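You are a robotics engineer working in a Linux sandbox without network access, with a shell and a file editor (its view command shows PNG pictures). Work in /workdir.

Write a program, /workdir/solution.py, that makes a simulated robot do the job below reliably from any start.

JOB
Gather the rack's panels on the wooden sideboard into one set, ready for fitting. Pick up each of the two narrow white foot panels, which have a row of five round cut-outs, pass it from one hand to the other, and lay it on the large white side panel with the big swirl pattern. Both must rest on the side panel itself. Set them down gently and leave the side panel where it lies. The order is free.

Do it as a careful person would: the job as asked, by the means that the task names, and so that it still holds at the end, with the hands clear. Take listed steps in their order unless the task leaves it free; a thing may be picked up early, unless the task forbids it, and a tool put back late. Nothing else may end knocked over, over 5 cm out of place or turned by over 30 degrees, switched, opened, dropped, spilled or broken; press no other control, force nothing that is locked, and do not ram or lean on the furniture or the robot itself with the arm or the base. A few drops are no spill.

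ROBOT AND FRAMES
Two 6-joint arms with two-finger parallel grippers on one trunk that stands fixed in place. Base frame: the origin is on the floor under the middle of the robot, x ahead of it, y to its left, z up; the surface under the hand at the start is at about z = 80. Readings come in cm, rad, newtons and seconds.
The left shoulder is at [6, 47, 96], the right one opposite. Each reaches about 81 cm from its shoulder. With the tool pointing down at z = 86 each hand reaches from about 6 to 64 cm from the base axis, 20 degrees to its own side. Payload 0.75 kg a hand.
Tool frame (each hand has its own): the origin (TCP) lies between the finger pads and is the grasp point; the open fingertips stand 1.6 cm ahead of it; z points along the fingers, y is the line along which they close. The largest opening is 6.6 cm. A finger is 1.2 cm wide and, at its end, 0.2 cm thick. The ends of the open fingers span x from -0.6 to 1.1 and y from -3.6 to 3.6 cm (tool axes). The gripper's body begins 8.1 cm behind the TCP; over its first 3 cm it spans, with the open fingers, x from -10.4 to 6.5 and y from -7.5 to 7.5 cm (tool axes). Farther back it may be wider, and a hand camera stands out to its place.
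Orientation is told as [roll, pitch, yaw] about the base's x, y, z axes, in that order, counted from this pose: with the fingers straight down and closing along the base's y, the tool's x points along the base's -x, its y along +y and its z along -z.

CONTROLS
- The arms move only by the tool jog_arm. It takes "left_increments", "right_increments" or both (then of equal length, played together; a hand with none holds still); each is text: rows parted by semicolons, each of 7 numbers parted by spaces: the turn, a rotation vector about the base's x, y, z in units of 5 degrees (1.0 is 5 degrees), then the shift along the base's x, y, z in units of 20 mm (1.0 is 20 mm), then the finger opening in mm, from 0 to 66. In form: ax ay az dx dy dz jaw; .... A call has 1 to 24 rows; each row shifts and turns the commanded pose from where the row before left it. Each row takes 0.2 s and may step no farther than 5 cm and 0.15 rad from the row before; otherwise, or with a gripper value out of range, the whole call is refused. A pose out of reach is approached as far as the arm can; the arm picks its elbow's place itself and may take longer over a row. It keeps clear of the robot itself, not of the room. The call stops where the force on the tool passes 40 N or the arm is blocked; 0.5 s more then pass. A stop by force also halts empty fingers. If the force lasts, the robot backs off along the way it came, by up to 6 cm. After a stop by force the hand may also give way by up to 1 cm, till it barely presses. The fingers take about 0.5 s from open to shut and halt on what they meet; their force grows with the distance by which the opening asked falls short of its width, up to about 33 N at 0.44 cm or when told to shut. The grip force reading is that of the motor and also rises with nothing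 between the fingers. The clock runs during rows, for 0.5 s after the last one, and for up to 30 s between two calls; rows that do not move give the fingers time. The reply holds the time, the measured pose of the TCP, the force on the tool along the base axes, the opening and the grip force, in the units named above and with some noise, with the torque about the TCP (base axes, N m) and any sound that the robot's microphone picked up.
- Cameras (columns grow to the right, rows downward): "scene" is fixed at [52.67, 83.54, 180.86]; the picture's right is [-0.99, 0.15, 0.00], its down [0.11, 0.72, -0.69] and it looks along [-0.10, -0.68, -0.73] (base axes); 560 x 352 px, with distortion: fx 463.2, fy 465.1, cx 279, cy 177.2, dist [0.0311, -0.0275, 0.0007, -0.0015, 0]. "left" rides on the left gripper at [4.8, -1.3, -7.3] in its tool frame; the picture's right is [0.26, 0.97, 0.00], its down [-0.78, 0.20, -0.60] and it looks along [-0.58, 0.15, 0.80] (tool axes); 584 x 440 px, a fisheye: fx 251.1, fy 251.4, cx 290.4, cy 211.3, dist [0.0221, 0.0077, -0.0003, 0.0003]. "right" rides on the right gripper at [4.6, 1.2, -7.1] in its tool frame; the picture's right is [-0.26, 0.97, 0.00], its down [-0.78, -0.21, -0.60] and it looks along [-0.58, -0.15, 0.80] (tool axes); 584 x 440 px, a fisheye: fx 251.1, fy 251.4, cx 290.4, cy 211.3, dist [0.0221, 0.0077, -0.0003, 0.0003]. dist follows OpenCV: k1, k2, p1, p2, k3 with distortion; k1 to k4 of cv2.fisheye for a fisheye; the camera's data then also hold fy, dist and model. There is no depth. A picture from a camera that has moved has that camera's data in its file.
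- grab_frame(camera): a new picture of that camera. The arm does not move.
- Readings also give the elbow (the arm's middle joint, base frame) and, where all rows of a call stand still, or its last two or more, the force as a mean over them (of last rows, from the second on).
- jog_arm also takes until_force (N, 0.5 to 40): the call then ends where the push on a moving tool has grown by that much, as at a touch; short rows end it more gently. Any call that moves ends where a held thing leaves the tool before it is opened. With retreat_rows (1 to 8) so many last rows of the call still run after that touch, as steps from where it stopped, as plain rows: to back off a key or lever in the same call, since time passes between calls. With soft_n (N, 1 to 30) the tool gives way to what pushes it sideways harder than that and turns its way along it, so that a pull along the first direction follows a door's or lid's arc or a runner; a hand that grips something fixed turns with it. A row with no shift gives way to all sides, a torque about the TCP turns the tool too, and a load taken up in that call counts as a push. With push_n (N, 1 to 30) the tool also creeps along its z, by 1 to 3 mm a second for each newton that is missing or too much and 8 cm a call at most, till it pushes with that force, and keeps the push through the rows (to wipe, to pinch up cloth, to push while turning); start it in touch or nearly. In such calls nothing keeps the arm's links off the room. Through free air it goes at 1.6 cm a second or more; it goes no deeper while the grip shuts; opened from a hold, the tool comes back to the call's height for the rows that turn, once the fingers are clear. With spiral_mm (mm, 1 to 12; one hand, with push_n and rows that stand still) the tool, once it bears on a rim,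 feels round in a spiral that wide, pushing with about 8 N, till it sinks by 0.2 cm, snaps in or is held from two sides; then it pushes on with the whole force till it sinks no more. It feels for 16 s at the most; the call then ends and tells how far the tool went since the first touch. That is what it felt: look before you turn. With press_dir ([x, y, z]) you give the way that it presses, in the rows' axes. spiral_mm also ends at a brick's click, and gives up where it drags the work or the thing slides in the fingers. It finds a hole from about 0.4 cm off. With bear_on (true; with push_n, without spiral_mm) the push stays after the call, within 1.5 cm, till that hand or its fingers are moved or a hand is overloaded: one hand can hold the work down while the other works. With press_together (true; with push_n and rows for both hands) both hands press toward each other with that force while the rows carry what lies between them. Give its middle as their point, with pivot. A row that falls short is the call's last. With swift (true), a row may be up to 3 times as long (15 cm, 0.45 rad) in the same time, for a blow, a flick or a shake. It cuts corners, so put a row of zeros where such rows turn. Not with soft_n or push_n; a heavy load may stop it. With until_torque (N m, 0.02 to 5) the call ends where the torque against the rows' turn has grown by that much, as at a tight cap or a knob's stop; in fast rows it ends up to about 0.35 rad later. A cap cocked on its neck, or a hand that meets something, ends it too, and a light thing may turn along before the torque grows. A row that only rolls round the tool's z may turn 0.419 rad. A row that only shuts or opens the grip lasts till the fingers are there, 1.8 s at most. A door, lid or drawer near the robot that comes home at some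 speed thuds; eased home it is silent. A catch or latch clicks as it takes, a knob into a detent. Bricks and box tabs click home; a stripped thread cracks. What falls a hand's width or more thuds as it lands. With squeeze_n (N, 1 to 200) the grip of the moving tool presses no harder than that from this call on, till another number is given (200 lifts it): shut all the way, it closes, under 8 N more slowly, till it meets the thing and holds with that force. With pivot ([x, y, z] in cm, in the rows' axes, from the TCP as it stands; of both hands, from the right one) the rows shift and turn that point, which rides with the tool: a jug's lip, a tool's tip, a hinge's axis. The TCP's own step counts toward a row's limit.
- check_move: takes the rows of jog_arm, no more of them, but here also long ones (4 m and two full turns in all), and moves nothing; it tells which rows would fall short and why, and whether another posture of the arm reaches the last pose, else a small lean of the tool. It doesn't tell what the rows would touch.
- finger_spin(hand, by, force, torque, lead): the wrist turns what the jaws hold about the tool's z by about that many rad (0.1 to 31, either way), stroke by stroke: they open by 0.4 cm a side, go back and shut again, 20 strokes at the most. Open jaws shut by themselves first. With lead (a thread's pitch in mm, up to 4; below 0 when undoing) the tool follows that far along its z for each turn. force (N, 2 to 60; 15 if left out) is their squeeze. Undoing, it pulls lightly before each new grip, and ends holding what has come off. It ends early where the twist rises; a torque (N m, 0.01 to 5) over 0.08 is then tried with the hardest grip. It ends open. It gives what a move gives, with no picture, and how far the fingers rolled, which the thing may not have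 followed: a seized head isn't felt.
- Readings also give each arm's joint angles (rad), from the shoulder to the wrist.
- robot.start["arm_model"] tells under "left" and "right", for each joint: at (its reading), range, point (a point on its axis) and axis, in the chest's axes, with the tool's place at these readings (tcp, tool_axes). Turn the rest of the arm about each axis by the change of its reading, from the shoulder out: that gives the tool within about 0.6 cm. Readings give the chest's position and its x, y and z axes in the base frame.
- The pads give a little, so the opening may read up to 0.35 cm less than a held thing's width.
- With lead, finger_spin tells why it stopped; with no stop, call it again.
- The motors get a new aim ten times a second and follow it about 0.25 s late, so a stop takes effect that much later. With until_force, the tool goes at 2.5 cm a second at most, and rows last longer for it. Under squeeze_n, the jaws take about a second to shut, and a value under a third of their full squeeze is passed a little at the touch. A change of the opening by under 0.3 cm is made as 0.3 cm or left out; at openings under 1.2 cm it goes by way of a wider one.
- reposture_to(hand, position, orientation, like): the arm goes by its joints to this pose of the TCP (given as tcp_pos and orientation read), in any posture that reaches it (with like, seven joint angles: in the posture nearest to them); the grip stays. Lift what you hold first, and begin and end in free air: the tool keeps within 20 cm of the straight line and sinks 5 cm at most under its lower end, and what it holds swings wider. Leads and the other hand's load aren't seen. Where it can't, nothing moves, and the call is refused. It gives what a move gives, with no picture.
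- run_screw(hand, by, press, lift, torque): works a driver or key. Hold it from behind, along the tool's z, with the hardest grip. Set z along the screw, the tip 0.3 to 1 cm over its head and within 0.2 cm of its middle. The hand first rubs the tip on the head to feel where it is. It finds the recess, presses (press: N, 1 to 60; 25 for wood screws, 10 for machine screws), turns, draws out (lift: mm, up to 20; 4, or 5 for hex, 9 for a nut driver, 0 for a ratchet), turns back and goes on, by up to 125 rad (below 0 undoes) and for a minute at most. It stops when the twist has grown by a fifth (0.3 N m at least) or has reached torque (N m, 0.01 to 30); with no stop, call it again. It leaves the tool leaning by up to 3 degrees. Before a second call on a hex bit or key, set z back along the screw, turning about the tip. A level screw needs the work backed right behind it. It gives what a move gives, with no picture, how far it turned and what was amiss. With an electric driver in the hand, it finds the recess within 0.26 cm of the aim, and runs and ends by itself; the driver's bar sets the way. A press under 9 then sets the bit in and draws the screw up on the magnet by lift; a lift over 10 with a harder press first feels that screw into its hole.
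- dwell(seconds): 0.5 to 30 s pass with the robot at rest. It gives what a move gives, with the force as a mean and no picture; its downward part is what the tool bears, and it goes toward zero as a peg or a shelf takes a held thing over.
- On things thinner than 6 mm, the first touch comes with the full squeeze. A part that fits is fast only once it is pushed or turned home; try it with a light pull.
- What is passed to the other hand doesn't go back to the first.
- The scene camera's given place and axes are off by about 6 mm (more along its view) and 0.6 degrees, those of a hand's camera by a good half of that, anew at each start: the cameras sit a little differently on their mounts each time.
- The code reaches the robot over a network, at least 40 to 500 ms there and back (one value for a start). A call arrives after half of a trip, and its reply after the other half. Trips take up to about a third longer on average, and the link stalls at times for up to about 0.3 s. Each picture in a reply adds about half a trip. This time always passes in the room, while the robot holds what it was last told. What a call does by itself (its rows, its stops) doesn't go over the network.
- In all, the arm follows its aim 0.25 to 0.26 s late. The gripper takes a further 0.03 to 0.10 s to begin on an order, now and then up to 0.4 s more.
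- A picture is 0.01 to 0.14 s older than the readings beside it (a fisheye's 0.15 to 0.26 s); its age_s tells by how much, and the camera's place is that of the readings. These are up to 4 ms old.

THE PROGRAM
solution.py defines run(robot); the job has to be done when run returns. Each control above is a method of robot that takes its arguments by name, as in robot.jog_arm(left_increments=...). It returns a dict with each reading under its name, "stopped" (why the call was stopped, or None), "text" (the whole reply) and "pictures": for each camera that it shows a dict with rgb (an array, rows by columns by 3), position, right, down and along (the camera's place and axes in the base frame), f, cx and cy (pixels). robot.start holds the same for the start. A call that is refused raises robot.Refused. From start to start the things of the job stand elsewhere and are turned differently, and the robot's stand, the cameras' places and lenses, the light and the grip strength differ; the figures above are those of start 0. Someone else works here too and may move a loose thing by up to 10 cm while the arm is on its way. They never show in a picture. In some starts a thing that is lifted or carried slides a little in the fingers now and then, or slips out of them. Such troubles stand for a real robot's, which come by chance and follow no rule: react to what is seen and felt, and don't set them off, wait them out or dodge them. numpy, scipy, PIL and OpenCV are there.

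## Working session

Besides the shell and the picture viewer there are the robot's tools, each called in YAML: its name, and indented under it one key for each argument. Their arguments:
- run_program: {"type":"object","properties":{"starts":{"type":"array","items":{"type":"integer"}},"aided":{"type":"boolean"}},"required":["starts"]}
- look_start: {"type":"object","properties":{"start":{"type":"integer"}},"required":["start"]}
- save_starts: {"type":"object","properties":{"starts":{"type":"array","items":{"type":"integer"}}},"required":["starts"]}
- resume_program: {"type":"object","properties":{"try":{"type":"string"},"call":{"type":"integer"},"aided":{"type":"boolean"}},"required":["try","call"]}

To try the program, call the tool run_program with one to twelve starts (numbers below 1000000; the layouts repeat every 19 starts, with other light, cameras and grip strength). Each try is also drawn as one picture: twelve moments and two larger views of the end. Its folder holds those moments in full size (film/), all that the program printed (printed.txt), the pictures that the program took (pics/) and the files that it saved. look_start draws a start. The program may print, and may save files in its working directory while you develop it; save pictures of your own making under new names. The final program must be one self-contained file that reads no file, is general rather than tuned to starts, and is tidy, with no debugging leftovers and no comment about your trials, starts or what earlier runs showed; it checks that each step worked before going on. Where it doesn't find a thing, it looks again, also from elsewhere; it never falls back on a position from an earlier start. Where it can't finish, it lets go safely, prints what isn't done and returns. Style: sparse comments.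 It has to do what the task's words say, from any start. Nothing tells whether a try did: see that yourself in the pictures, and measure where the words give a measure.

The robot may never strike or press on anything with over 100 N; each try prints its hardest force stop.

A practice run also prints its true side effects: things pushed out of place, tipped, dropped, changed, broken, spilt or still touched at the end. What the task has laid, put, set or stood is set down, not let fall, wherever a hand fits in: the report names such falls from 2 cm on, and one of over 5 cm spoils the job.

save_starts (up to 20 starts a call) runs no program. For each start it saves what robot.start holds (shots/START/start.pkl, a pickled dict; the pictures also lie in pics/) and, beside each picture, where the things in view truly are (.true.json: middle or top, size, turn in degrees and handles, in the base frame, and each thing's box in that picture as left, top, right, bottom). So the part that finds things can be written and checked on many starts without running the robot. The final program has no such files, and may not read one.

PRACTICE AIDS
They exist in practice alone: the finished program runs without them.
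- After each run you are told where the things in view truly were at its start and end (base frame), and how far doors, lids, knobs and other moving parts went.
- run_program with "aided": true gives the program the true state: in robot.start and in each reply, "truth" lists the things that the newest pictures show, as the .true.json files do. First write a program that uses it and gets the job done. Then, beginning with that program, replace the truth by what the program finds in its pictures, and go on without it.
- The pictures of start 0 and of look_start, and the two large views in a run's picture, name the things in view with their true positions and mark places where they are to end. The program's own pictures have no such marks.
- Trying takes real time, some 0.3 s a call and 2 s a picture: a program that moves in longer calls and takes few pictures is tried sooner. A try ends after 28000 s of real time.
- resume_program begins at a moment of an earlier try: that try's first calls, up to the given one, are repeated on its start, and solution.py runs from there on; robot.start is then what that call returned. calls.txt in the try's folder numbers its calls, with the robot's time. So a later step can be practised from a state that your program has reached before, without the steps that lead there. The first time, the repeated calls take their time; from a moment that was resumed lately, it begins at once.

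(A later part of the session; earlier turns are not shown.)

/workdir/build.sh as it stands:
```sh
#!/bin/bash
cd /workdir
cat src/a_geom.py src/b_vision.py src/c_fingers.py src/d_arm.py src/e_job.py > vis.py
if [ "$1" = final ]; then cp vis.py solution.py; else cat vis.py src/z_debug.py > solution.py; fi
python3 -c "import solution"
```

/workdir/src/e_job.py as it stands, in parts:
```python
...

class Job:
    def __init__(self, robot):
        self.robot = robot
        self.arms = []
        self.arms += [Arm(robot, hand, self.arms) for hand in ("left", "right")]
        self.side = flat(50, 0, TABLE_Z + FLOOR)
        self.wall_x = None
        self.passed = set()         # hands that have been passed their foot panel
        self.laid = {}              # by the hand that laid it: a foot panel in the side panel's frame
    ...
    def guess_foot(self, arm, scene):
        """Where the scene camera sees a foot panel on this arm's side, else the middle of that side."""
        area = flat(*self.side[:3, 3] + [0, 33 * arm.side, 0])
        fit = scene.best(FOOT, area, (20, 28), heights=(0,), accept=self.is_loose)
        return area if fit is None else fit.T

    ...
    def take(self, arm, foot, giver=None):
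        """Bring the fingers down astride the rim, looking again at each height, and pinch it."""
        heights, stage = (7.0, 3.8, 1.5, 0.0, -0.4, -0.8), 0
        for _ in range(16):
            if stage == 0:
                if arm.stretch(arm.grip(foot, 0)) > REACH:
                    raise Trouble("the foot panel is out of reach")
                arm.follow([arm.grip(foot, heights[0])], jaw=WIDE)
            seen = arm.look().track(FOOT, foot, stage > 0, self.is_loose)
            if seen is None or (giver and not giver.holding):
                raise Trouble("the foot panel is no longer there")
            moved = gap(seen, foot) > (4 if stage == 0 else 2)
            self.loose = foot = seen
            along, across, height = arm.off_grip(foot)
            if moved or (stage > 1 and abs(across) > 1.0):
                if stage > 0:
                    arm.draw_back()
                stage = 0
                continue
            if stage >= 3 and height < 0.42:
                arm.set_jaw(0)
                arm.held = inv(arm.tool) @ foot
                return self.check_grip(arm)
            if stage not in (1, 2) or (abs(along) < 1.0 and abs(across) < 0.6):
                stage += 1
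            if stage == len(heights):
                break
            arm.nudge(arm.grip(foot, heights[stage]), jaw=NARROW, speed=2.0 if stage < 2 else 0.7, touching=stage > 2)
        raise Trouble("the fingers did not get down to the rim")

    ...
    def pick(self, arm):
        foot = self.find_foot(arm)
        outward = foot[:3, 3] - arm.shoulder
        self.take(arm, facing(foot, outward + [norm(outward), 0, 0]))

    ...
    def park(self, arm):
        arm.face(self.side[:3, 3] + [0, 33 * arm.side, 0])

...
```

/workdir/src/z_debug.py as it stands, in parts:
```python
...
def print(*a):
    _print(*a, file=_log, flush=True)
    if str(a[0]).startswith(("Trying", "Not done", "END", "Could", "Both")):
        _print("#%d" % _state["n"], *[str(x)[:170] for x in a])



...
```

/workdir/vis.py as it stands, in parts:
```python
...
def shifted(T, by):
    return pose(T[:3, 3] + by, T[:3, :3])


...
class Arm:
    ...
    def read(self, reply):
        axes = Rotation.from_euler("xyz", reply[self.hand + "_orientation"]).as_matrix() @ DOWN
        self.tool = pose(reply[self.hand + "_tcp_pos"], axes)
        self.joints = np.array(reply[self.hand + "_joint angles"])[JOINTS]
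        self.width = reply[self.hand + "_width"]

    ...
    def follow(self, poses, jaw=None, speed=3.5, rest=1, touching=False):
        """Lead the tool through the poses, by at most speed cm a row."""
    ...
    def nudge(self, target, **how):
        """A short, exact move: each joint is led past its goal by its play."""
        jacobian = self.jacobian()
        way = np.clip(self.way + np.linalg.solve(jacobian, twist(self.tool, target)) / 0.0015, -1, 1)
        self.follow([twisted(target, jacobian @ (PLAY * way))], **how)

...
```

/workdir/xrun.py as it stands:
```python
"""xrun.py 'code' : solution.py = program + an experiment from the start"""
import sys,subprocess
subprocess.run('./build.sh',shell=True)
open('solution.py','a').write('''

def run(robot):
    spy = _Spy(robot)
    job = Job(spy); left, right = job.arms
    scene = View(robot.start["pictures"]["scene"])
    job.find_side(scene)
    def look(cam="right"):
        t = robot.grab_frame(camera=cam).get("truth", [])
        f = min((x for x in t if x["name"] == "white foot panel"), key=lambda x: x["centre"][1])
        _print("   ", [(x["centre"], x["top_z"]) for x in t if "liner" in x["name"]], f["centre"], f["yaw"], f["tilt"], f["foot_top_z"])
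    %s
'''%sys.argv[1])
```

```bash
cd /workdir && ls runs/042_start231 runs/042_start231/pics | head -50; cat runs/042_start231/printed.txt; cat exp.py; cat last.py; cat mont.py
```

```text
runs/042_start231:
calls.txt
film
film.png
pics
printed.txt
solution.py

runs/042_start231/pics:
020_right.json
020_right.png
022_right.json
022_right.png
024_right.json
024_right.png
027_right.json
027_right.png
029_right.json
029_right.png
[39.1, -28.97, 83.24] [-7.5, -7.0, -1.0] 0.2 
    [([53.2, -33.7, 80.1], 80.7)] [48.0, -32.4, 82.2] -123.0 1 [80.7, 83.8]
[39.64, -28.29, 83.69] [-9.1, -7.9, 0.4] 0.2 
    [([53.2, -33.8, 80.1], 80.4)] [48.5, -31.7, 82.7] -123.0 1 [81.1, 84.3]
[39.99, -27.51, 84.62] [-4.5, -6.2, -3.1] 0.2 
    [([53.2, -33.8, 80.1], 80.4)] [48.8, -30.9, 83.5] -123.0 1 [81.8, 85.2]
[39.88, -27.45, 87.83] [0.1, 0.1, -11.0] 0.2 
    [([53.2, -33.8, 80.1], 80.4)] [48.6, -30.6, 86.1] -122.0 4 [83.3, 88.8]
import sys
open('/workdir/solution.py','w').write('''
import numpy as np
def run(robot):
    def jog(rows,**k):
        r=robot.jog_arm(right_increments=";".join(" ".join("%%.5f"%%n for n in row) for row in rows),**k); print(r["right_tcp_pos"],r["right_ft_force"],r["right_width"],(r["stopped"] or "")[:30]); return r
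    def look():
        r=robot.grab_frame(camera="right")
        t=r.get("truth",[])
        f=min((x for x in t if x["name"]=="white foot panel"),key=lambda x:x["centre"][1])
        print("   ",[(x["centre"],x["top_z"]) for x in t if "liner" in x["name"]],f["centre"],f["yaw"],f["tilt"],f["foot_top_z"])
    def still(jaw,n=4,**k): return jog([[0]*6+[jaw]]*n,**k)
    def up(dz,jaw,n=2): return jog([[0,0,0,0,0,dz/2/n,jaw]]*n+[[0]*6+[jaw]])
    def step(row,k=1,jaw=26): return jog([[k*x for x in row]+[jaw],[0]*6+[jaw]])
    def mv(u,v,dz=0,jaw=0,size=1.0):
        d=np.array([0.87*u+0.48*v,-0.48*u+0.87*v,dz]); n=int(np.linalg.norm(d)/size)+1
        return jog([[0,0,0,*(d/2/n),jaw]]*n+[[0]*6+[jaw]])
    def rot(u,v,w=0,jaw=0):
        d=np.array([0.87*u+0.48*v,-0.48*u+0.87*v,w]); n=int(np.linalg.norm(d)/6)+1
        return jog([[*(d/5/n),0,0,0,jaw]]*n+[[0]*6+[jaw]])
    %s
'''%sys.argv[1])
import cv2,numpy as np,glob,sys
f=[x for x in sorted(glob.glob('/workdir/runs/%s*/pics/*.png'%sys.argv[1])) if '/000_' not in x][-int(sys.argv[2]):]
ims=[]
for x in f:
    im=np.zeros((440,584,3),np.uint8); a=cv2.imread(x); im[:a.shape[0],:a.shape[1]]=a; cv2.putText(im,x.split('/')[-3][:3]+' '+x.split('/')[-1],(5,25),0,0.7,(0,0,255),2); ims.append(im)
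w=min(3,len(ims))
while len(ims)%w: ims.append(ims[0]*0)
cv2.imwrite('/workdir/tmp/a.png',np.vstack([np.hstack(ims[k:k+w]) for k in range(0,len(ims),w)]))
"""mont.py RUN [indices of the program's pictures, 0-based, negatives allowed] -> tmp/a.png"""
import cv2,numpy as np,glob,sys,re,os
run=glob.glob('/workdir/runs/%s*'%sys.argv[1])[0]
f=[x for x in sorted(glob.glob(run+'/pics/*.png')) if '/000_' not in x]
calls=[int(m) for m in re.findall(r'#(\d+) pic',open(run+('/log.txt' if os.path.exists(run+'/log.txt') else '/printed.txt')).read())]
if len(calls)!=len(f): calls=[int(l.split()[0]) for l in open(run+'/calls.txt') if 'grab_frame' in l][-len(f):]
by=dict(zip(calls,f))
if __name__=='__main__':
    want=[int(a) for a in sys.argv[2:]] or calls
    ims=[]
    for c in want:
        im=np.zeros((440,584,3),np.uint8); a=cv2.imread(by[c]); im[:a.shape[0],:a.shape[1]]=a
        cv2.putText(im,'#%d %s'%(c,os.path.basename(by[c])[:-4]),(5,25),0,0.7,(0,0,255),2); ims.append(im)
    w=3 if len(ims)<=9 else 5
    w=min(w,len(ims))
    while len(ims)%w: ims.append(ims[0]*0)
    M=np.vstack([np.hstack(ims[k:k+w]) for k in range(0,len(ims),w)])
    if w==5: M=cv2.resize(M,None,fx=.6,fy=.6,interpolation=cv2.INTER_AREA)
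    cv2.imwrite('/workdir/tmp/a.png',M)
```

```bash
cd /workdir && tail -40 solution.py; ls runs/031*; cat runs/031_start*/printed.txt | head -60
```

```text
import numpy as np
def run(robot):
    def jog(rows,**k):
        r=robot.jog_arm(right_increments=";".join(" ".join("%.5f"%n for n in row) for row in rows),**k); print(r["right_tcp_pos"],r["right_ft_force"],r["right_width"],(r["stopped"] or "")[:30]); return r
    def look():
        r=robot.grab_frame(camera="right")
        t=r.get("truth",[])
        f=min((x for x in t if x["name"]=="white foot panel"),key=lambda x:x["centre"][1])
        print("   ",[(x["centre"],x["top_z"]) for x in t if "liner" in x["name"]],f["centre"],f["yaw"],f["tilt"],f["foot_top_z"])
    def still(jaw,n=4,**k): return jog([[0]*6+[jaw]]*n,**k)
    def up(dz,jaw,n=2): return jog([[0,0,0,0,0,dz/2/n,jaw]]*n+[[0]*6+[jaw]])
    def step(row,k=1,jaw=26): return jog([[k*x for x in row]+[jaw],[0]*6+[jaw]])
    def mv(u,v,dz=0,jaw=0,size=1.0):
        d=np.array([0.87*u+0.48*v,-0.48*u+0.87*v,dz]); n=int(np.linalg.norm(d)/size)+1
        return jog([[0,0,0,*(d/2/n),jaw]]*n+[[0]*6+[jaw]])
    def rot(u,v,w=0,jaw=0):
        d=np.array([0.87*u+0.48*v,-0.48*u+0.87*v,w]); n=int(np.linalg.norm(d)/6)+1
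        return jog([[*(d/5/n),0,0,0,jaw]]*n+[[0]*6+[jaw]])
    mv(0.2,0.9,0.6,size=.3); look();  mv(0,0.8,0.3,size=.3); look(); mv(0,1,1.5); look(); up(4,0); look()
runs/031_start117:
calls.txt
film
film.png
log.txt
pics
printed.txt
solution.py

runs/031_start136:
calls.txt
film
film.png
log.txt
pics
printed.txt
solution.py

runs/031_start155:
calls.txt
film
film.png
log.txt
pics
printed.txt
solution.py

runs/031_start174:
calls.txt
film
film.png
log.txt
pics
printed.txt
solution.py

runs/031_start193:
calls.txt
film
film.png
log.txt
pics
printed.txt
solution.py

runs/031_start212:
calls.txt
film
film.png
log.txt
pics
printed.txt
solution.py

runs/031_start231:
calls.txt
film
film.png
log.txt
pics
printed.txt
solution.py

runs/031_start250:
calls.txt
film
film.png
log.txt
pics
printed.txt
solution.py

runs/031_start269:
calls.txt
film
film.png
log.txt
pics
printed.txt
solution.py

runs/031_start288:
calls.txt
film
film.png
log.txt
pics
printed.txt
solution.py

runs/031_start79:
calls.txt
film
film.png
log.txt
pics
printed.txt
solution.py

runs/031_start98:
calls.txt
film
film.png
log.txt
pics
printed.txt
solution.py
    [([53.1, -33.8, 80.1], 80.3)] [47.4, -33.1, 81.6] -123.0 1 [80.0, 83.1]
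    [([54.2, -32.8, 81.2], 87.7)] [47.2, -32.2, 89.9] -121.0 5 [87.1, 92.7]
    [([53.1, -33.9, 80.1], 80.6)] [47.5, -33.3, 81.6] -123.0 1 [80.0, 83.2]
    [([54.8, -32.6, 81.5], 88.6)] [47.3, -32.8, 90.1] -122.0 2 [88.2, 92.0]
    [([53.1, -33.8, 80.1], 80.7)] [47.4, -33.1, 81.6] -123.0 2 [79.9, 83.4]
    [([54.8, -32.6, 81.6], 89.0)] [47.2, -32.5, 90.4] -122.0 2 [88.5, 92.3]
    [([53.0, -33.9, 80.1], 80.2)] [47.3, -33.2, 81.5] -123.0 0 [80.1, 83.0]
    [([54.6, -32.6, 81.4], 88.5)] [47.0, -32.5, 90.1] -121.0 3 [88.0, 92.3]
    [([53.1, -33.8, 80.1], 80.6)] [47.4, -33.1, 81.6] -123.0 1 [80.0, 83.2]
    [([54.7, -32.5, 81.5], 88.8)] [47.1, -32.4, 90.3] -121.0 2 [88.4, 92.2]
    [([53.0, -33.9, 80.1], 80.3)] [47.4, -33.3, 81.6] -123.0 1 [80.0, 83.1]
    [([53.6, -33.4, 80.1], 81.8)] [47.1, -32.7, 90.3] -121.0 2 [88.3, 92.2]
    [([53.0, -33.8, 80.1], 80.2)] [47.4, -33.0, 81.5] -123.0 0 [80.1, 83.0]
    [([54.6, -32.5, 81.5], 88.8)] [47.0, -32.4, 90.4] -122.0 2 [88.4, 92.3]
    [([53.1, -33.8, 80.1], 80.3)] [47.6, -33.1, 81.5] -123.0 1 [80.0, 83.0]
    [([53.1, -33.8, 80.1], 80.3)] [47.4, -32.3, 90.3] -122.0 2 [88.4, 92.1]
    [([53.1, -33.8, 80.1], 80.3)] [47.5, -33.2, 81.6] -123.0 1 [79.9, 83.3]
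    [([53.1, -33.8, 80.1], 80.3)] [47.2, -32.6, 90.2] -122.0 2 [88.3, 92.2]
    [([53.1, -33.8, 80.1], 80.7)] [47.4, -33.2, 81.6] -123.0 1 [79.9, 83.3]
    [([54.0, -32.9, 81.0], 87.0)] [47.2, -32.4, 89.6] -121.0 6 [86.5, 92.7]
    [([53.0, -33.8, 80.1], 80.2)] [47.4, -33.2, 81.5] -123.0 0 [80.1, 83.0]
    [([53.0, -33.8, 80.1], 80.2)] [47.1, -32.5, 90.0] -122.0 2 [87.9, 92.1]
    [([53.0, -33.8, 80.1], 80.3)] [47.4, -33.0, 81.6] -124.0 1 [80.1, 83.1]
    [([53.0, -33.8, 80.1], 80.3)] [47.2, -32.2, 90.2] -122.0 2 [88.2, 92.2]
```

look_start:
  start: 3

```text
t: 0.0
left_tcp_pos: [41.7, 76.88, 96.43]
left_orientation: [-0.022, 0.026, 0.0]
left_ft_force: [-0.7, -0.5, -0.1]
left_torque: [0.0, -0.01, 0.02]
left_width: 6.6
left_gripper_force: 0.1
left_joint angles: [-0.698, 0.419, 0.0, 1.307, 0.0, 1.452, -0.698]
left_elbow: [19.49, 58.3, 121.01]
right_tcp_pos: [27.0, -10.59, 107.1]
right_orientation: [-0.007, 0.002, 0.002]
right_ft_force: [-0.9, 0.1, -0.6]
right_torque: [-0.08, 0.04, 0.03]
right_width: 6.6
right_gripper_force: 0.0
right_joint angles: [1.049, 0.22, 0.0, 1.248, -0.002, 1.682, 1.047]
right_elbow: [12.2, -36.31, 124.0]
chest position: [-0.0, -0.0, 95.99]
chest axes: [[1.0, 0.0, 0.0], [0.0, 1.0, 0.0], [0.0, 0.0, 1.0]]
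pictures: runs/043_start3/pics/000_scene.png, runs/043_start3/pics/000_right.png, runs/043_start3/pics/000_left.png
```

View /workdir/runs/031_start155/film.png

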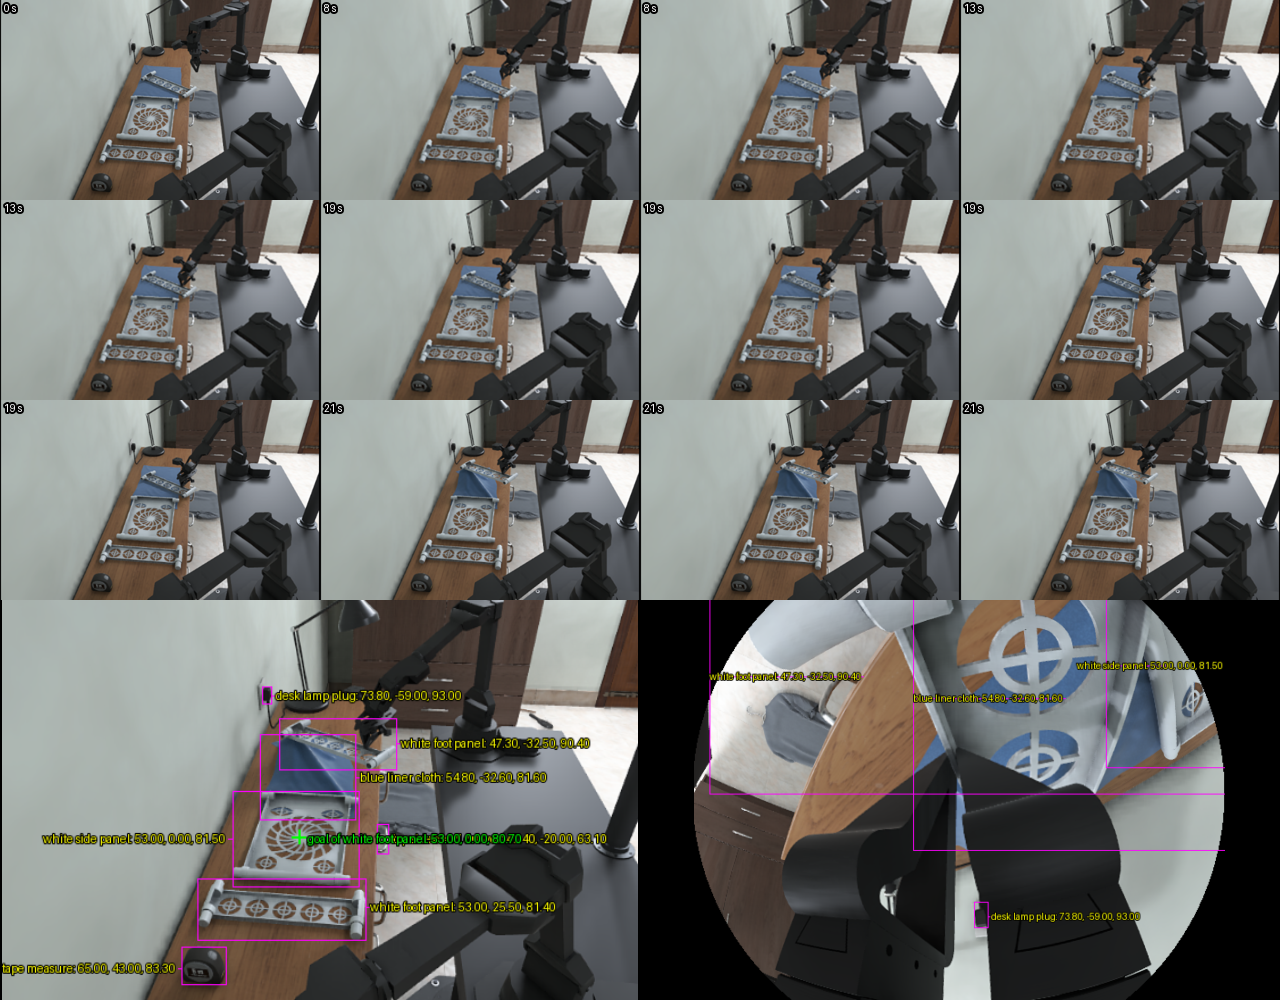

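```bash
cd /workdir && cp -r src tmp/src_before_peel && python3 - <<'E'
import re
s=open('src/e_job.py').read()
s=s.replace('''heights, stage = (7.0, 3.8, 1.5, 0.0, -0.4, -0.8), 0''','''heights, stage = (7.0, 3.8, 1.5, 0.0, -0.4, -0.8) if giver else TABLE_HEIGHTS, 0''')
s=s.replace('''if stage >= 3 and height < 0.42:''','''if stage >= 3 and height < (0.42 if giver else TABLE_OK):''')
s=s.replace('''class Job:''','''TABLE_HEIGHTS, TABLE_OK = (7.0, 3.8, 1.5, 0.3, 0.15, 0.0, -0.4, -0.8), 0.5


class Job:''')
open('src/e_job.py','w').write(s)
E
cat > tmp/p1.txt <<'E'
job.park(right); job.loose=job.guess_foot(right,scene); job.pick(right); look("scene")
    away = -right.side * (right.tool @ right.held)[:3, 1]; T0 = right.tool
    right.nudge(shifted(T0, 1.0*away + [0,0,0.4]), speed=0.3, touching=True); look("scene")
    right.follow([shifted(T0, 1.8*away + [0,0,0.9]), shifted(T0, 2.8*away + [0,0,2.4])], speed=0.5)
    right.follow([shifted(right.tool,[0,0,6])],speed=3.0); look("scene")
E
python3 xrun.py "$(cat tmp/p1.txt)"; grep -n "look(" xrun.py | head -3
```

```text
11:    def look(cam="right"):
```

run_program:
  starts: [79,98,117,136,155,174,193,212,231,250,269,288]
  aided: true

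```text
start 79: the program ran to its end; ended at 25 s after 20 calls; force stops 0; side effects: foot panel is still touched; picture: runs/044_start79/film.png
truly, at the start (base frame, cm): white foot panel middle [53.0, 25.5, 81.4], turned 90.0 degrees; white side panel middle [53.0, 0.0, 81.5], turned -180.0 degrees; white foot panel middle [47.3, -33.1, 81.5], turned -123.0 degrees; blue liner cloth middle [53.0, -33.8, 80.1], its own corners [[66.2, -58.6, 80.1], [65.8, -10.7, 80.1], [40.1, -9.7, 80.1], [40.5, -57.6, 80.1]], 100% lying open; top sideboard drawer middle [47.4, -20.0, 63.1], slid to 0.0 (shut 0.0, open 28.8)
truly, at the end (base frame, cm): white foot panel middle [53.0, 25.5, 81.4], turned 90.0 degrees; white side panel middle [53.0, 0.0, 81.5], turned -180.0 degrees; white foot panel middle [48.1, -30.5, 88.2], turned -122.0 degrees; blue liner cloth middle [53.2, -33.7, 80.1], its own corners [[66.9, -57.9, 80.1], [65.8, -10.6, 80.1], [40.1, -9.7, 80.1], [41.2, -57.6, 80.1]], 100% lying open; top sideboard drawer middle [47.4, -20.0, 63.1], slid to 0.0 (shut 0.0, open 28.8)
truly, parts that move: top sideboard drawer slides from 0 (shut) to 288 (open) mm: 0 at the start, 0 to 0 on the way, 0 at the end
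    [([53.0, -33.8, 80.1], 80.2)] [47.3, -33.1, 81.5] -123.0 0 [80.1, 83.0]
    [([53.2, -33.7, 80.1], 80.6)] [47.8, -32.2, 81.9] -123.0 0 [80.4, 83.4]
    [([53.2, -33.7, 80.1], 80.5)] [48.1, -30.6, 88.2] -122.0 2 [86.0, 90.3]

start 98: the program ran to its end; ended at 28 s after 20 calls; force stops 0; side effects: foot panel is still touched; picture: runs/044_start98/film.png
truly, at the start (base frame, cm): white foot panel middle [53.0, 25.5, 81.4], turned 90.0 degrees; white side panel middle [53.0, 0.0, 81.5], turned -180.0 degrees; white foot panel middle [47.3, -33.1, 81.5], turned -123.0 degrees; blue liner cloth middle [53.0, -33.8, 80.1], its own corners [[66.2, -58.6, 80.1], [65.8, -10.7, 80.1], [40.1, -9.7, 80.1], [40.5, -57.6, 80.1]], 100% lying open; top sideboard drawer middle [47.4, -20.0, 63.1], slid to 0.0 (shut 0.0, open 28.8)
truly, at the end (base frame, cm): white foot panel middle [53.0, 25.5, 81.4], turned 90.0 degrees; white side panel middle [53.0, 0.0, 81.5], turned -180.0 degrees; white foot panel middle [48.1, -30.4, 88.3], turned -122.0 degrees; blue liner cloth middle [53.1, -33.7, 80.1], its own corners [[66.8, -58.0, 80.1], [65.8, -10.6, 80.1], [40.1, -9.7, 80.1], [41.0, -57.6, 80.1]], 100% lying open; top sideboard drawer middle [47.4, -20.0, 63.1], slid to 0.0 (shut 0.0, open 28.8)
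truly, parts that move: top sideboard drawer slides from 0 (shut) to 288 (open) mm: 0 at the start, 0 to 0 on the way, 0 at the end
    [([53.0, -33.8, 80.1], 80.2)] [47.3, -33.1, 81.5] -123.0 0 [80.1, 83.0]
    [([53.1, -33.7, 80.1], 80.5)] [47.8, -32.1, 81.9] -124.0 0 [80.4, 83.4]
    [([53.1, -33.7, 80.1], 80.3)] [48.1, -30.4, 88.2] -122.0 3 [86.1, 90.4]

start 117: the program ran to its end; ended at 23 s after 20 calls; force stops 0; side effects: foot panel is still touched; picture: runs/044_start117/film.png
truly, at the start (base frame, cm): white foot panel middle [53.0, 25.5, 81.4], turned 90.0 degrees; white side panel middle [53.0, 0.0, 81.5], turned -180.0 degrees; white foot panel middle [47.3, -33.1, 81.5], turned -123.0 degrees; blue liner cloth middle [53.0, -33.8, 80.1], its own corners [[66.2, -58.6, 80.1], [65.8, -10.7, 80.1], [40.1, -9.7, 80.1], [40.5, -57.6, 80.1]], 100% lying open; top sideboard drawer middle [47.4, -20.0, 63.1], slid to 0.0 (shut 0.0, open 28.8)
truly, at the end (base frame, cm): white foot panel middle [53.0, 25.5, 81.4], turned 90.0 degrees; white side panel middle [53.0, 0.0, 81.5], turned -180.0 degrees; white foot panel middle [48.1, -30.4, 88.1], turned -122.0 degrees; blue liner cloth middle [54.2, -32.6, 80.8], its own corners [[71.0, -50.7, 80.1], [65.8, -10.6, 80.1], [40.1, -9.7, 80.1], [46.0, -56.9, 80.1]], 94% lying open; top sideboard drawer middle [47.4, -20.0, 63.1], slid to 0.0 (shut 0.0, open 28.8)
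truly, parts that move: top sideboard drawer slides from 0 (shut) to 288 (open) mm: 0 at the start, 0 to 0 on the way, 0 at the end
    [([53.0, -33.8, 80.1], 80.4)] [47.3, -33.1, 81.5] -123.0 0 [80.1, 83.0]
    [([53.2, -33.6, 80.1], 81.4)] [47.7, -32.1, 81.9] -123.0 0 [80.4, 83.5]
    [([54.2, -32.6, 80.8], 86.5)] [48.1, -30.4, 88.1] -122.0 2 [86.0, 90.2]

start 136: the program ran to its end; ended at 31 s after 20 calls; force stops 0; side effects: foot panel is still touched; picture: runs/044_start136/film.png
truly, at the start (base frame, cm): white foot panel middle [53.0, 25.5, 81.4], turned 90.0 degrees; white side panel middle [53.0, 0.0, 81.5], turned -180.0 degrees; white foot panel middle [47.3, -33.1, 81.5], turned -123.0 degrees; blue liner cloth middle [53.0, -33.8, 80.1], its own corners [[66.2, -58.6, 80.1], [65.8, -10.7, 80.1], [40.1, -9.7, 80.1], [40.5, -57.6, 80.1]], 100% lying open
truly, at the end (base frame, cm): white foot panel middle [53.0, 25.5, 81.4], turned 90.0 degrees; white side panel middle [53.0, 0.0, 81.5], turned -180.0 degrees; white foot panel middle [48.5, -30.2, 88.2], turned -123.0 degrees; blue liner cloth middle [54.3, -32.6, 80.9], its own corners [[71.1, -50.9, 80.1], [65.8, -10.6, 80.1], [40.1, -9.7, 80.1], [46.1, -56.8, 80.1]], 94% lying open; top sideboard drawer middle [47.4, -20.0, 63.1], slid to 0.0 (shut 0.0, open 28.8)
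truly, parts that move: top sideboard drawer slides from 0 (shut) to 288 (open) mm: 0 at the start, 0 to 0 on the way, 0 at the end
    [([53.0, -33.8, 80.1], 80.4)] [47.5, -32.8, 81.5] -123.0 0 [80.1, 83.0]
    [([53.3, -33.6, 80.1], 81.3)] [48.0, -32.0, 81.8] -124.0 1 [80.3, 83.3]
    [([54.3, -32.6, 80.9], 86.7)] [48.5, -30.2, 88.2] -123.0 3 [86.0, 90.4]

start 155: the program ran to its end; ended at 25 s after 20 calls; force stops 0; side effects: foot panel is still touched; picture: runs/044_start155/film.png
truly, at the start (base frame, cm): white foot panel middle [53.0, 25.5, 81.4], turned 90.0 degrees; white side panel middle [53.0, 0.0, 81.5], turned 180.0 degrees; white foot panel middle [47.3, -33.1, 81.5], turned -123.0 degrees; blue liner cloth middle [53.0, -33.9, 80.1], its own corners [[66.2, -58.6, 80.1], [65.8, -10.7, 80.1], [40.1, -9.7, 80.1], [40.5, -57.6, 80.1]], 100% lying open; top sideboard drawer middle [47.4, -20.0, 63.1], slid to 0.0 (shut 0.0, open 28.8); tape measure middle [65.0, 43.0, 83.3], turned 180.0 degrees
truly, at the end (base frame, cm): white foot panel middle [53.0, 25.5, 81.4], turned 90.0 degrees; white side panel middle [53.0, 0.0, 81.5], turned 180.0 degrees; white foot panel middle [48.1, -30.7, 88.1], turned -122.0 degrees; blue liner cloth middle [53.0, -33.9, 80.1], its own corners [[66.2, -58.7, 80.1], [65.8, -10.7, 80.1], [40.1, -9.7, 80.1], [40.5, -57.6, 80.1]], 100% lying open; top sideboard drawer middle [47.4, -20.0, 63.1], slid to 0.0 (shut 0.0, open 28.8); tape measure middle [65.0, 43.0, 83.3], turned 180.0 degrees
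truly, parts that move: top sideboard drawer slides from 0 (shut) to 288 (open) mm: 0 at the start, 0 to 0 on the way, 0 at the end
    [([53.0, -33.9, 80.1], 80.2)] [47.2, -33.3, 81.5] -123.0 0 [80.1, 83.0]
    [([53.0, -33.9, 80.1], 80.2)] [47.7, -32.4, 82.0] -123.0 0 [80.4, 83.5]
    [([53.0, -33.9, 80.1], 80.2)] [48.1, -30.7, 88.1] -122.0 2 [86.0, 90.2]

start 174: the program ran to its end; ended at 25 s after 20 calls; force stops 0; side effects: foot panel is still touched; picture: runs/044_start174/film.png
truly, at the start (base frame, cm): white foot panel middle [53.0, 25.5, 81.4], turned 90.0 degrees; white side panel middle [53.0, 0.0, 81.5], turned 180.0 degrees; white foot panel middle [47.3, -33.1, 81.5], turned -123.0 degrees; blue liner cloth middle [53.0, -33.9, 80.1], its own corners [[66.2, -58.6, 80.1], [65.8, -10.7, 80.1], [40.1, -9.7, 80.1], [40.5, -57.6, 80.1]], 100% lying open; top sideboard drawer middle [47.4, -20.0, 63.1], slid to 0.0 (shut 0.0, open 28.8); tape measure middle [65.0, 43.0, 83.3], turned 180.0 degrees
truly, at the end (base frame, cm): white foot panel middle [53.0, 25.5, 81.4], turned 90.0 degrees; white side panel middle [53.0, 0.0, 81.5], turned 180.0 degrees; white foot panel middle [47.7, -30.8, 88.0], turned -122.0 degrees; blue liner cloth middle [53.9, -32.9, 80.8], its own corners [[70.1, -51.8, 80.1], [65.8, -10.7, 80.1], [40.1, -9.7, 80.1], [44.9, -57.1, 80.1]], 95% lying open; top sideboard drawer middle [47.4, -20.0, 63.1], slid to 0.0 (shut 0.0, open 28.8); tape measure middle [65.0, 43.0, 83.3], turned 180.0 degrees
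truly, parts that move: top sideboard drawer slides from 0 (shut) to 288 (open) mm: 0 at the start, 0 to 0 on the way, 0 at the end
    [([53.0, -33.9, 80.1], 80.4)] [47.1, -33.3, 81.5] -123.0 0 [80.1, 83.0]
    [([53.1, -33.8, 80.1], 81.2)] [47.6, -32.4, 81.9] -123.0 1 [80.4, 83.5]
    [([53.9, -32.9, 80.8], 86.5)] [47.7, -30.8, 88.0] -122.0 3 [85.8, 90.3]

start 193: the program ran to its end; ended at 25 s after 20 calls; force stops 0; side effects: foot panel is still touched; picture: runs/044_start193/film.png
truly, at the start (base frame, cm): white foot panel middle [53.0, 25.5, 81.4], turned 90.0 degrees; white side panel middle [53.0, 0.0, 81.5], turned 180.0 degrees; white foot panel middle [47.3, -33.1, 81.5], turned -123.0 degrees; blue liner cloth middle [53.0, -33.9, 80.1], its own corners [[66.2, -58.6, 80.1], [65.8, -10.7, 80.1], [40.1, -9.7, 80.1], [40.5, -57.6, 80.1]], 100% lying open; tape measure middle [65.0, 43.0, 83.3], turned 180.0 degrees
truly, at the end (base frame, cm): white foot panel middle [53.0, 25.5, 81.4], turned 90.0 degrees; white side panel middle [53.0, 0.0, 81.5], turned 180.0 degrees; white foot panel middle [48.2, -30.5, 88.1], turned -123.0 degrees; blue liner cloth middle [53.0, -33.9, 80.1], its own corners [[66.2, -58.7, 80.1], [65.8, -10.7, 80.1], [40.1, -9.7, 80.1], [40.5, -57.6, 80.1]], 100% lying open; top sideboard drawer middle [47.4, -20.0, 63.1], slid to 0.0 (shut 0.0, open 28.8); tape measure middle [65.0, 43.0, 83.3], turned 180.0 degrees
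truly, parts that move: top sideboard drawer slides from 0 (shut) to 288 (open) mm: 0 at the start, 0 to 0 on the way, 0 at the end
    [([53.0, -33.9, 80.1], 80.2)] [47.2, -33.2, 81.5] -124.0 0 [80.1, 83.0]
    [([53.0, -33.9, 80.1], 80.2)] [47.8, -32.3, 82.1] -124.0 1 [80.5, 83.6]
    [([53.0, -33.9, 80.1], 80.2)] [48.2, -30.5, 88.0] -123.0 2 [86.0, 90.1]

start 212: the program ran to its end; ended at 28 s after 20 calls; force stops 0; side effects: foot panel is still touched; picture: runs/044_start212/film.png
truly, at the start (base frame, cm): white foot panel middle [53.0, 25.5, 81.4], turned 90.0 degrees; white side panel middle [53.0, 0.0, 81.5], turned 180.0 degrees; white foot panel middle [47.3, -33.1, 81.5], turned -123.0 degrees; blue liner cloth middle [53.0, -33.9, 80.1], its own corners [[66.2, -58.6, 80.1], [65.8, -10.7, 80.1], [40.1, -9.7, 80.1], [40.5, -57.6, 80.1]], 100% lying open; top sideboard drawer middle [47.4, -20.0, 63.1], slid to 0.0 (shut 0.0, open 28.8); tape measure middle [65.0, 43.0, 83.3], turned 180.0 degrees
truly, at the end (base frame, cm): white foot panel middle [53.0, 25.5, 81.4], turned 90.0 degrees; white side panel middle [53.0, 0.0, 81.5], turned 180.0 degrees; white foot panel middle [48.0, -30.7, 88.2], turned -122.0 degrees; blue liner cloth middle [54.1, -32.8, 80.9], its own corners [[70.6, -51.5, 80.1], [65.8, -10.7, 80.1], [40.1, -9.7, 80.1], [45.5, -57.0, 80.1]], 94% lying open; top sideboard drawer middle [47.4, -20.0, 63.1], slid to 0.0 (shut 0.0, open 28.8); tape measure middle [65.0, 43.0, 83.3], turned 180.0 degrees
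truly, parts that move: top sideboard drawer slides from 0 (shut) to 288 (open) mm: 0 at the start, 0 to 0 on the way, 0 at the end
    [([53.0, -33.9, 80.1], 80.6)] [47.2, -33.2, 81.5] -123.0 0 [80.1, 83.0]
    [([53.1, -33.8, 80.1], 81.1)] [47.6, -32.4, 81.9] -123.0 1 [80.3, 83.4]
    [([54.1, -32.8, 80.9], 86.6)] [48.0, -30.7, 88.1] -122.0 3 [85.9, 90.4]

start 231: the program ran to its end; ended at 34 s after 22 calls; force stops 0; side effects: foot panel is still touched; picture: runs/044_start231/film.png
truly, at the start (base frame, cm): white foot panel middle [53.0, 25.5, 81.4], turned 90.0 degrees; white side panel middle [53.0, 0.0, 81.5], turned -180.0 degrees; white foot panel middle [47.3, -33.1, 81.5], turned -123.0 degrees; blue liner cloth middle [53.0, -33.8, 80.1], its own corners [[66.2, -58.6, 80.1], [65.8, -10.7, 80.1], [40.1, -9.7, 80.1], [40.5, -57.6, 80.1]], 100% lying open
truly, at the end (base frame, cm): white foot panel middle [53.0, 25.5, 81.4], turned 90.0 degrees; white side panel middle [53.0, 0.0, 81.5], turned -180.0 degrees; white foot panel middle [47.8, -30.8, 88.2], turned -123.0 degrees; blue liner cloth middle [54.0, -32.8, 80.9], its own corners [[70.5, -51.2, 80.1], [65.8, -10.7, 80.1], [40.1, -9.7, 80.1], [45.5, -57.0, 80.1]], 94% lying open; top sideboard drawer middle [47.4, -20.0, 63.1], slid to 0.0 (shut 0.0, open 28.8)
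truly, parts that move: top sideboard drawer slides from 0 (shut) to 288 (open) mm: 0 at the start, 0 to 0 on the way, 0 at the end
    [([53.0, -33.8, 80.1], 80.4)] [47.1, -33.4, 81.5] -123.0 0 [80.1, 83.0]
    [([53.0, -33.8, 80.1], 81.1)] [47.4, -32.5, 81.8] -123.0 0 [80.3, 83.3]
    [([54.0, -32.8, 80.8], 86.6)] [47.8, -30.8, 88.1] -123.0 3 [86.0, 90.3]

start 250: the program ran to its end; ended at 31 s after 20 calls; force stops 0; side effects: foot panel is still touched; picture: runs/044_start250/film.png
truly, at the start (base frame, cm): white foot panel middle [53.0, 25.5, 81.4], turned 90.0 degrees; white side panel middle [53.0, 0.0, 81.5], turned 180.0 degrees; white foot panel middle [47.3, -33.1, 81.5], turned -123.0 degrees; blue liner cloth middle [53.0, -33.9, 80.1], its own corners [[66.2, -58.6, 80.1], [65.8, -10.7, 80.1], [40.1, -9.7, 80.1], [40.5, -57.6, 80.1]], 100% lying open; top sideboard drawer middle [47.4, -20.0, 63.1], slid to 0.0 (shut 0.0, open 28.8)
truly, at the end (base frame, cm): white foot panel middle [53.0, 25.5, 81.4], turned 90.0 degrees; white side panel middle [53.0, 0.0, 81.5], turned 180.0 degrees; white foot panel middle [48.1, -30.6, 87.3], turned -121.0 degrees; blue liner cloth middle [53.9, -32.9, 80.4], its own corners [[70.1, -52.9, 80.1], [65.8, -10.7, 80.1], [40.1, -9.7, 80.1], [44.7, -57.2, 80.1]], 97% lying open; top sideboard drawer middle [47.4, -20.0, 63.1], slid to 0.0 (shut 0.0, open 28.8)
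truly, parts that move: top sideboard drawer slides from 0 (shut) to 288 (open) mm: 0 at the start, 0 to 0 on the way, 0 at the end
    [([53.0, -33.8, 80.1], 80.4)] [47.2, -33.2, 81.5] -123.0 0 [80.1, 82.9]
    [([53.2, -33.7, 80.1], 81.3)] [47.7, -32.3, 81.8] -123.0 1 [80.3, 83.4]
    [([53.9, -32.9, 80.4], 84.8)] [48.1, -30.6, 87.2] -121.0 6 [83.9, 90.6]

start 269: the program ran to its end; ended at 25 s after 20 calls; force stops 0; side effects: foot panel is still touched; picture: runs/044_start269/film.png
truly, at the start (base frame, cm): white foot panel middle [53.0, 25.5, 81.4], turned 90.0 degrees; white side panel middle [53.0, 0.0, 81.5], turned 180.0 degrees; white foot panel middle [47.3, -33.1, 81.5], turned -123.0 degrees; blue liner cloth middle [53.0, -33.9, 80.1], its own corners [[66.2, -58.6, 80.1], [65.8, -10.7, 80.1], [40.1, -9.7, 80.1], [40.5, -57.6, 80.1]], 100% lying open; top sideboard drawer middle [47.4, -20.0, 63.1], slid to 0.0 (shut 0.0, open 28.8); tape measure middle [65.0, 43.0, 83.3], turned 180.0 degrees
truly, at the end (base frame, cm): white foot panel middle [53.0, 25.5, 81.4], turned 90.0 degrees; white side panel middle [53.0, 0.0, 81.5], turned 180.0 degrees; white foot panel middle [48.3, -30.4, 88.1], turned -122.0 degrees; blue liner cloth middle [53.0, -33.9, 80.1], its own corners [[66.2, -58.7, 80.1], [65.8, -10.7, 80.1], [40.1, -9.7, 80.1], [40.5, -57.6, 80.1]], 100% lying open; top sideboard drawer middle [47.4, -20.0, 63.1], slid to 0.0 (shut 0.0, open 28.8); tape measure middle [65.0, 43.0, 83.3], turned 180.0 degrees
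truly, parts that move: top sideboard drawer slides from 0 (shut) to 288 (open) mm: 0 at the start, 0 to 0 on the way, 0 at the end
    [([53.0, -33.9, 80.1], 80.2)] [47.3, -33.2, 81.6] -123.0 0 [80.1, 83.0]
    [([53.0, -33.9, 80.1], 80.2)] [47.8, -32.3, 81.9] -123.0 0 [80.5, 83.4]
    [([53.0, -33.9, 80.1], 80.2)] [48.3, -30.4, 88.1] -122.0 2 [86.1, 90.1]

start 288: the program ran to its end; ended at 25 s after 20 calls; force stops 0; side effects: foot panel is still touched; picture: runs/044_start288/film.png
truly, at the start (base frame, cm): white foot panel middle [53.0, 25.5, 81.4], turned 90.0 degrees; white side panel middle [53.0, 0.0, 81.5], turned -180.0 degrees; white foot panel middle [47.3, -33.1, 81.5], turned -123.0 degrees; blue liner cloth middle [53.0, -33.8, 80.1], its own corners [[66.2, -58.6, 80.1], [65.8, -10.7, 80.1], [40.1, -9.7, 80.1], [40.5, -57.6, 80.1]], 100% lying open
truly, at the end (base frame, cm): white foot panel middle [53.0, 25.5, 81.4], turned 90.0 degrees; white side panel middle [53.0, 0.0, 81.5], turned -180.0 degrees; white foot panel middle [47.7, -30.8, 87.9], turned -122.0 degrees; blue liner cloth middle [53.0, -33.8, 80.1], its own corners [[66.3, -58.6, 80.1], [65.8, -10.7, 80.1], [40.1, -9.7, 80.1], [40.5, -57.6, 80.1]], 100% lying open; top sideboard drawer middle [47.4, -20.0, 63.1], slid to 0.0 (shut 0.0, open 28.8)
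truly, parts that move: top sideboard drawer slides from 0 (shut) to 288 (open) mm: 0 at the start, 0 to 0 on the way, 0 at the end
    [([53.0, -33.8, 80.1], 80.2)] [47.0, -33.4, 81.5] -123.0 0 [80.0, 83.0]
    [([53.0, -33.8, 80.1], 80.2)] [47.3, -32.5, 81.7] -123.0 1 [80.0, 83.3]
    [([53.0, -33.8, 80.1], 80.2)] [47.7, -30.8, 87.9] -122.0 3 [85.7, 90.1]
```

```bash
cd /workdir && for s in 79 98 117 136 174 212 231 250 155 193; do echo "--- $s"; grep -E "CLOTH|off_grip|TRUTH" runs/044_start$s/log.txt | sed -E "s/TRUTH.*\('foot', (\[4[^]]*\]), ([-0-9.]+), ([0-9]+)\).*/T \1 \2 \3/; s/ +/ /g; s/off_grip (\[[^]]*\]).*/o\1/; s/CLOTH \[\((.*)\)\]/C \1/" | tr '\n' '|' | cut -c1-620; echo; done
```

```text
--- 79
 C [53.0, -33.8, 80.1], 80.2| T [47.3, -33.1, 81.5] -123.0 0| o[ 1.37 -1.44 6.66]| o[0.19 0.29 4.06]| o[ 0.17 -0.02 1.44]| o[0.25 0.1 0.36]| o[0.31 0. 0.34]|

--- 98
 C [53.0, -33.8, 80.1], 80.2| T [47.3, -33.1, 81.5] -123.0 0| o[ 1.27 -1.42 6.47]| o[-0.05 -0.32 3.68]| o[ 0.31 -0.13 1.6 ]| o[-0.07 0.01 0.26]| o[-0.2 0.02 0.26]|

--- 117
 C [53.0, -33.8, 80.1], 80.2| T [47.3, -33.1, 81.5] -123.0 0| o[ 1.24 -1.4 6.53]| o[-0.06 -0.34 3.7 ]| o[ 0.24 -0.04 1.52]| o[0.22 0.03 0.4 ]| C [53.0, -33.8, 80.1], 80.4| o[0.25 0.02 0.37]|

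--- 136
 C [53.0, -33.8, 80.1], 80.2| T [47.3, -33.1, 81.5] -123.0 0| o[ 1.14 -1.16 6.81]| o[-0.22 -0.25 3.6 ]| o[ 0.18 -0.48 1.31]| o[0.18 0.17 0.4 ]| C [53.0, -33.8, 80.1], 80.4| T [47.5, -32.9, 81.5] -123.0 0| o[0.34 0.02 0.5 ]|

--- 174
 C [53.0, -33.9, 80.1], 80.2| T [47.3, -33.1, 81.5] -123.0 0| o[ 1.38 -1.4 6.5 ]| o[ 0.22 -0.04 3.86]| o[ 0.19 -0.29 1.59]| o[-0.03 -0.26 0.26]| C [53.0, -33.9, 80.1], 80.4| T [47.1, -33.3, 81.5] -123.0 0| o[-0.06 0.02 0.28]|

--- 212
 C [53.0, -33.9, 80.1], 80.2| T [47.3, -33.1, 81.5] -123.0 0| o[ 1.17 -1.38 6.55]| o[0.04 0.02 3.64]| o[ 0.18 -0.12 1.56]| o[ 0.06 -0.09 0.23]| C [53.0, -33.9, 80.1], 80.6| T [47.2, -33.2, 81.5] -123.0 0| o[-0.03 -0.01 0.23]|

--- 231
 C [53.0, -33.8, 80.1], 80.2| T [47.3, -33.1, 81.5] -123.0 0| o[ 1.27 -0.97 6.77]| o[-0.06 -0.62 3.39]| o[0.05 0.08 3.89]| o[ 0.26 -0.2 1.48]| o[-0.02 -0.15 0.36]| C [53.0, -33.8, 80.1], 80.4| T [47.1, -33.4, 81.5] -123.0 0| o[-0.06 0.02 0.35]|

--- 250
 C [53.0, -33.9, 80.1], 80.2| T [47.3, -33.1, 81.5] -123.0 0| o[ 1.44 -1.3 6.57]| o[-0.15 -0.33 3.61]| o[ 0.15 -0. 1.51]| o[ 0.12 -0.04 0.22]| C [53.0, -33.8, 80.1], 80.4| T [47.2, -33.2, 81.5] -123.0 0| o[0.08 0.01 0.24]|

--- 155
 C [53.0, -33.9, 80.1], 80.2| T [47.3, -33.1, 81.5] -123.0 0| o[ 0.98 -1.27 6.44]| o[ 0.1 -0.08 3.79]| o[0.33 0.03 1.48]| o[ 0.22 -0.02 0.34]| T [47.2, -33.3, 81.5] -123.0 0| o[0.26 0.01 0.31]|

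--- 193
 C [53.0, -33.9, 80.1], 80.2| T [47.3, -33.1, 81.5] -123.0 0| o[ 1.21 -1.31 6.67]| o[-0.18 -0.25 3.39]| o[ 0.14 -0.12 1.5 ]| o[0.07 0.05 0.2 ]| T [47.3, -33.2, 81.5] -124.0 0| o[ 0.16 -0.01 0.23]|
```

```bash
cd /workdir && python3 - <<'E'
import re,glob
for run in ('044','031'):
  for d in sorted(glob.glob('runs/%s_start*'%run)):
    L=open(d+'/log.txt').read().splitlines()
    i=[k for k,l in enumerate(L) if l.startswith('== check_grip')][0]
    before=[l for l in L[:i] if 'off_grip' in l][-1].split('off_grip')[1]
    after=[l for l in L[i:] if 'off_grip' in l][0].split('off_grip')[1]
    J=[re.search(r'-> (\[.*?\]) F(\[.*?\])',l).groups() for l in L[:i] if 'rows' in l][-3:]
    P=open(d+'/printed.txt').read().splitlines()
    tops=[re.search(r'\], ([\d.]+)\)',p)[1] for p in P if p.strip().startswith('[(')]
    import numpy as np
    p=[np.array(eval(j[0])) for j in J]
    print(d[5:].ljust(13),tops[0],tops[-1],re.sub(r' +',' ',before),re.sub(r' +',' ',after),np.round(p[1]-p[0],2),np.round(p[2]-p[1],2))
E
```

```text
044_start117  80.4 86.5  [0.22 0.03 0.4 ] [-0.12 -0.02 -0.02]  [0.25 0.02 0.37] [-0.2 -0.21 -0.15] [ 0.09  0.01 -0.01] [-0.03  0.   -0.02]
044_start136  80.4 86.7  [0.18 0.17 0.4 ] [-0.21 0.04 -0.32]  [0.34 0.02 0.5 ] [ 0.05 -0.08 0.14] [0.23 0.13 0.1 ] [0.01 0.01 0.  ]
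044_start155  80.2 80.2  [ 0.22 -0.02 0.34] [-0.12 -0.09 -0.09]  [0.26 0.01 0.31] [-0.3 -0.13 -0.26] [-0.01 -0.11 -0.03] [ 0.02 -0.01  0.01]
044_start174  80.4 86.5  [-0.03 -0.26 0.26] [-0.68 -0.07 -0.31]  [-0.06 0.02 0.28] [-0.71 -0.26 -0.5 ] [0.02 0.03 0.  ] [0.   0.02 0.  ]
044_start193  80.2 80.2  [0.07 0.05 0.2 ] [ 0.1 -0.17 -0.25]  [ 0.16 -0.01 0.23] [-0.08 -0.82 -0.11] [0.07 0.   0.04] [-0.02  0.   -0.01]
044_start212  80.6 86.6  [ 0.06 -0.09 0.23] [-0.5 -0.27 -0.31]  [-0.03 -0.01 0.23] [-0.95 -0.11 -0.28] [-0.04 -0.01 -0.04] [-0.07  0.   -0.01]
044_start231  80.4 86.6  [-0.02 -0.15 0.36] [-0.44 -0.41 -0.38]  [-0.06 0.02 0.35] [-0.63 -0.67 -0.24] [-0.04 -0.03 -0.04] [-0.06  0.01 -0.02]
044_start250  80.4 84.8  [ 0.12 -0.04 0.22] [-0.44 -0.22 -0.19]  [0.08 0.01 0.24] [-0.81 -0.14 -0.32] [-0.04 -0.08 -0.06] [ 0.02 -0.02  0.  ]
044_start269  80.2 80.2  [0.18 0.02 0.28] [-0.19 -0.04 -0.06]  [0.28 0.01 0.25] [-0. -0.18 -0.1 ] [ 0.04 -0.04 -0.05] [ 0.1  -0.04  0.05]
044_start288  80.2 80.2  [-0.03 -0.26 0.21] [-0.73 0.33 -0.06]  [-0.06 0.02 0.19] [-0.93 0.67 -0.35] [-0.11 -0.02 -0.07] [ 0.01 -0.03  0.  ]
044_start79   80.2 80.5  [0.25 0.1 0.36] [ 0.12 -0.01 0.16]  [0.31 0. 0.34] [-0.15 -0.1 -0.04] [ 0.04 -0.1  -0.02] [ 0.01 -0.03 -0.01]
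044_start98   80.2 80.3  [-0.07 0.01 0.26] [-0.34 0.08 -0.29]  [-0.2 0.02 0.26] [-0.33 0.01 -0.51] [-0.08  0.03 -0.01] [ 0.01  0.08 -0.02]
031_start117  80.3 87.7  [0.2 0.12 0.2 ] [-0.39 -0.1 0.11]  [0.17 0.01 0.15] [-0.58 -0.49 0.01] [ 0.04 -0.04 -0.01] [0.03 0.   0.01]
031_start136  80.6 88.6  [ 0.13 -0.15 0.13] [-0.3 0.47 -0.33]  [0.13 0.01 0.15] [-0.41 0.02 -0.39] [ 0.11 -0.02 -0.01] [ 0.05 -0.02  0.03]
031_start155  80.7 89.0  [0.25 0.05 0.19] [ 0.23 -0.03 -0.2 ]  [0.28 0.01 0.29] [-0.85 0.18 -0.11] [ 0.04 -0.02  0.01] [0.03 0.03 0.06]
031_start174  80.2 88.5  [-0.04 -0.24 0.17] [-0.7 -0. 0.33]  [-0.03 0.02 0.25] [-0.7 -0.22 -0.24] [0.03 0.05 0.04] [0.   0.06 0.01]
031_start193  80.6 88.8  [ 0.03 -0.12 0.16] [-0.24 -0.16 0.65]  [ 0.01 -0.01 0.21] [-0.88 0.05 0.27] [0.   0.01 0.  ] [ 0.02 -0.01  0.03]
031_start212  80.3 81.8  [ 0.12 -0.17 0.18] [-0.47 0.01 0.41]  [ 0.11 -0.01 0.23] [-1.11 0.19 -0.07] [ 0.02 -0.06  0.01] [ 0.02 -0.03  0.01]
031_start231  80.2 88.8  [0.28 0.18 0.18] [ 0.14 -0.13 -0.03]  [0.28 0.02 0.21] [ 0.04 -0.3 0.11] [0.03 0.04 0.02] [0.02 0.   0.  ]
031_start250  80.3 80.3  [0.17 0.08 0.19] [-0.01 -0.53 -0.01]  [0.14 0.02 0.22] [-0.18 -0.88 -0.34] [0.12 0.01 0.  ] [ 0.01 -0.02  0.  ]
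031_start269  80.3 80.3  [0.23 0.07 0.2 ] [-0.18 -0.37 0.23]  [0.22 0. 0.26] [-0.73 -0.34 0.05] [ 0.01 -0.07 -0.03] [ 0.13 -0.02  0.07]
031_start288  80.7 87.0  [0.17 0.02 0.17] [ 0.25 -0.38 -0.08]  [0.13 0.02 0.19] [-0.02 0.03 -0.2 ] [ 0.05  0.   -0.02] [-0.02 -0.01  0.  ]
031_start79   80.2 80.2  [ 0.16 -0.05 0.16] [-0.82 0.15 0. ]  [ 0.14 -0. 0.19] [-0.87 -0.19 -0.34] [-0.04 -0.03  0.01] [0.13 0.02 0.04]
031_start98   80.3 80.3  [0.09 0.14 0.22] [-0.31 -0.49 -0.12]  [0.07 0.02 0.26] [-0.46 -0.67 -0.03] [-0.02  0.05  0.  ] [0.01 0.05 0.05]
```

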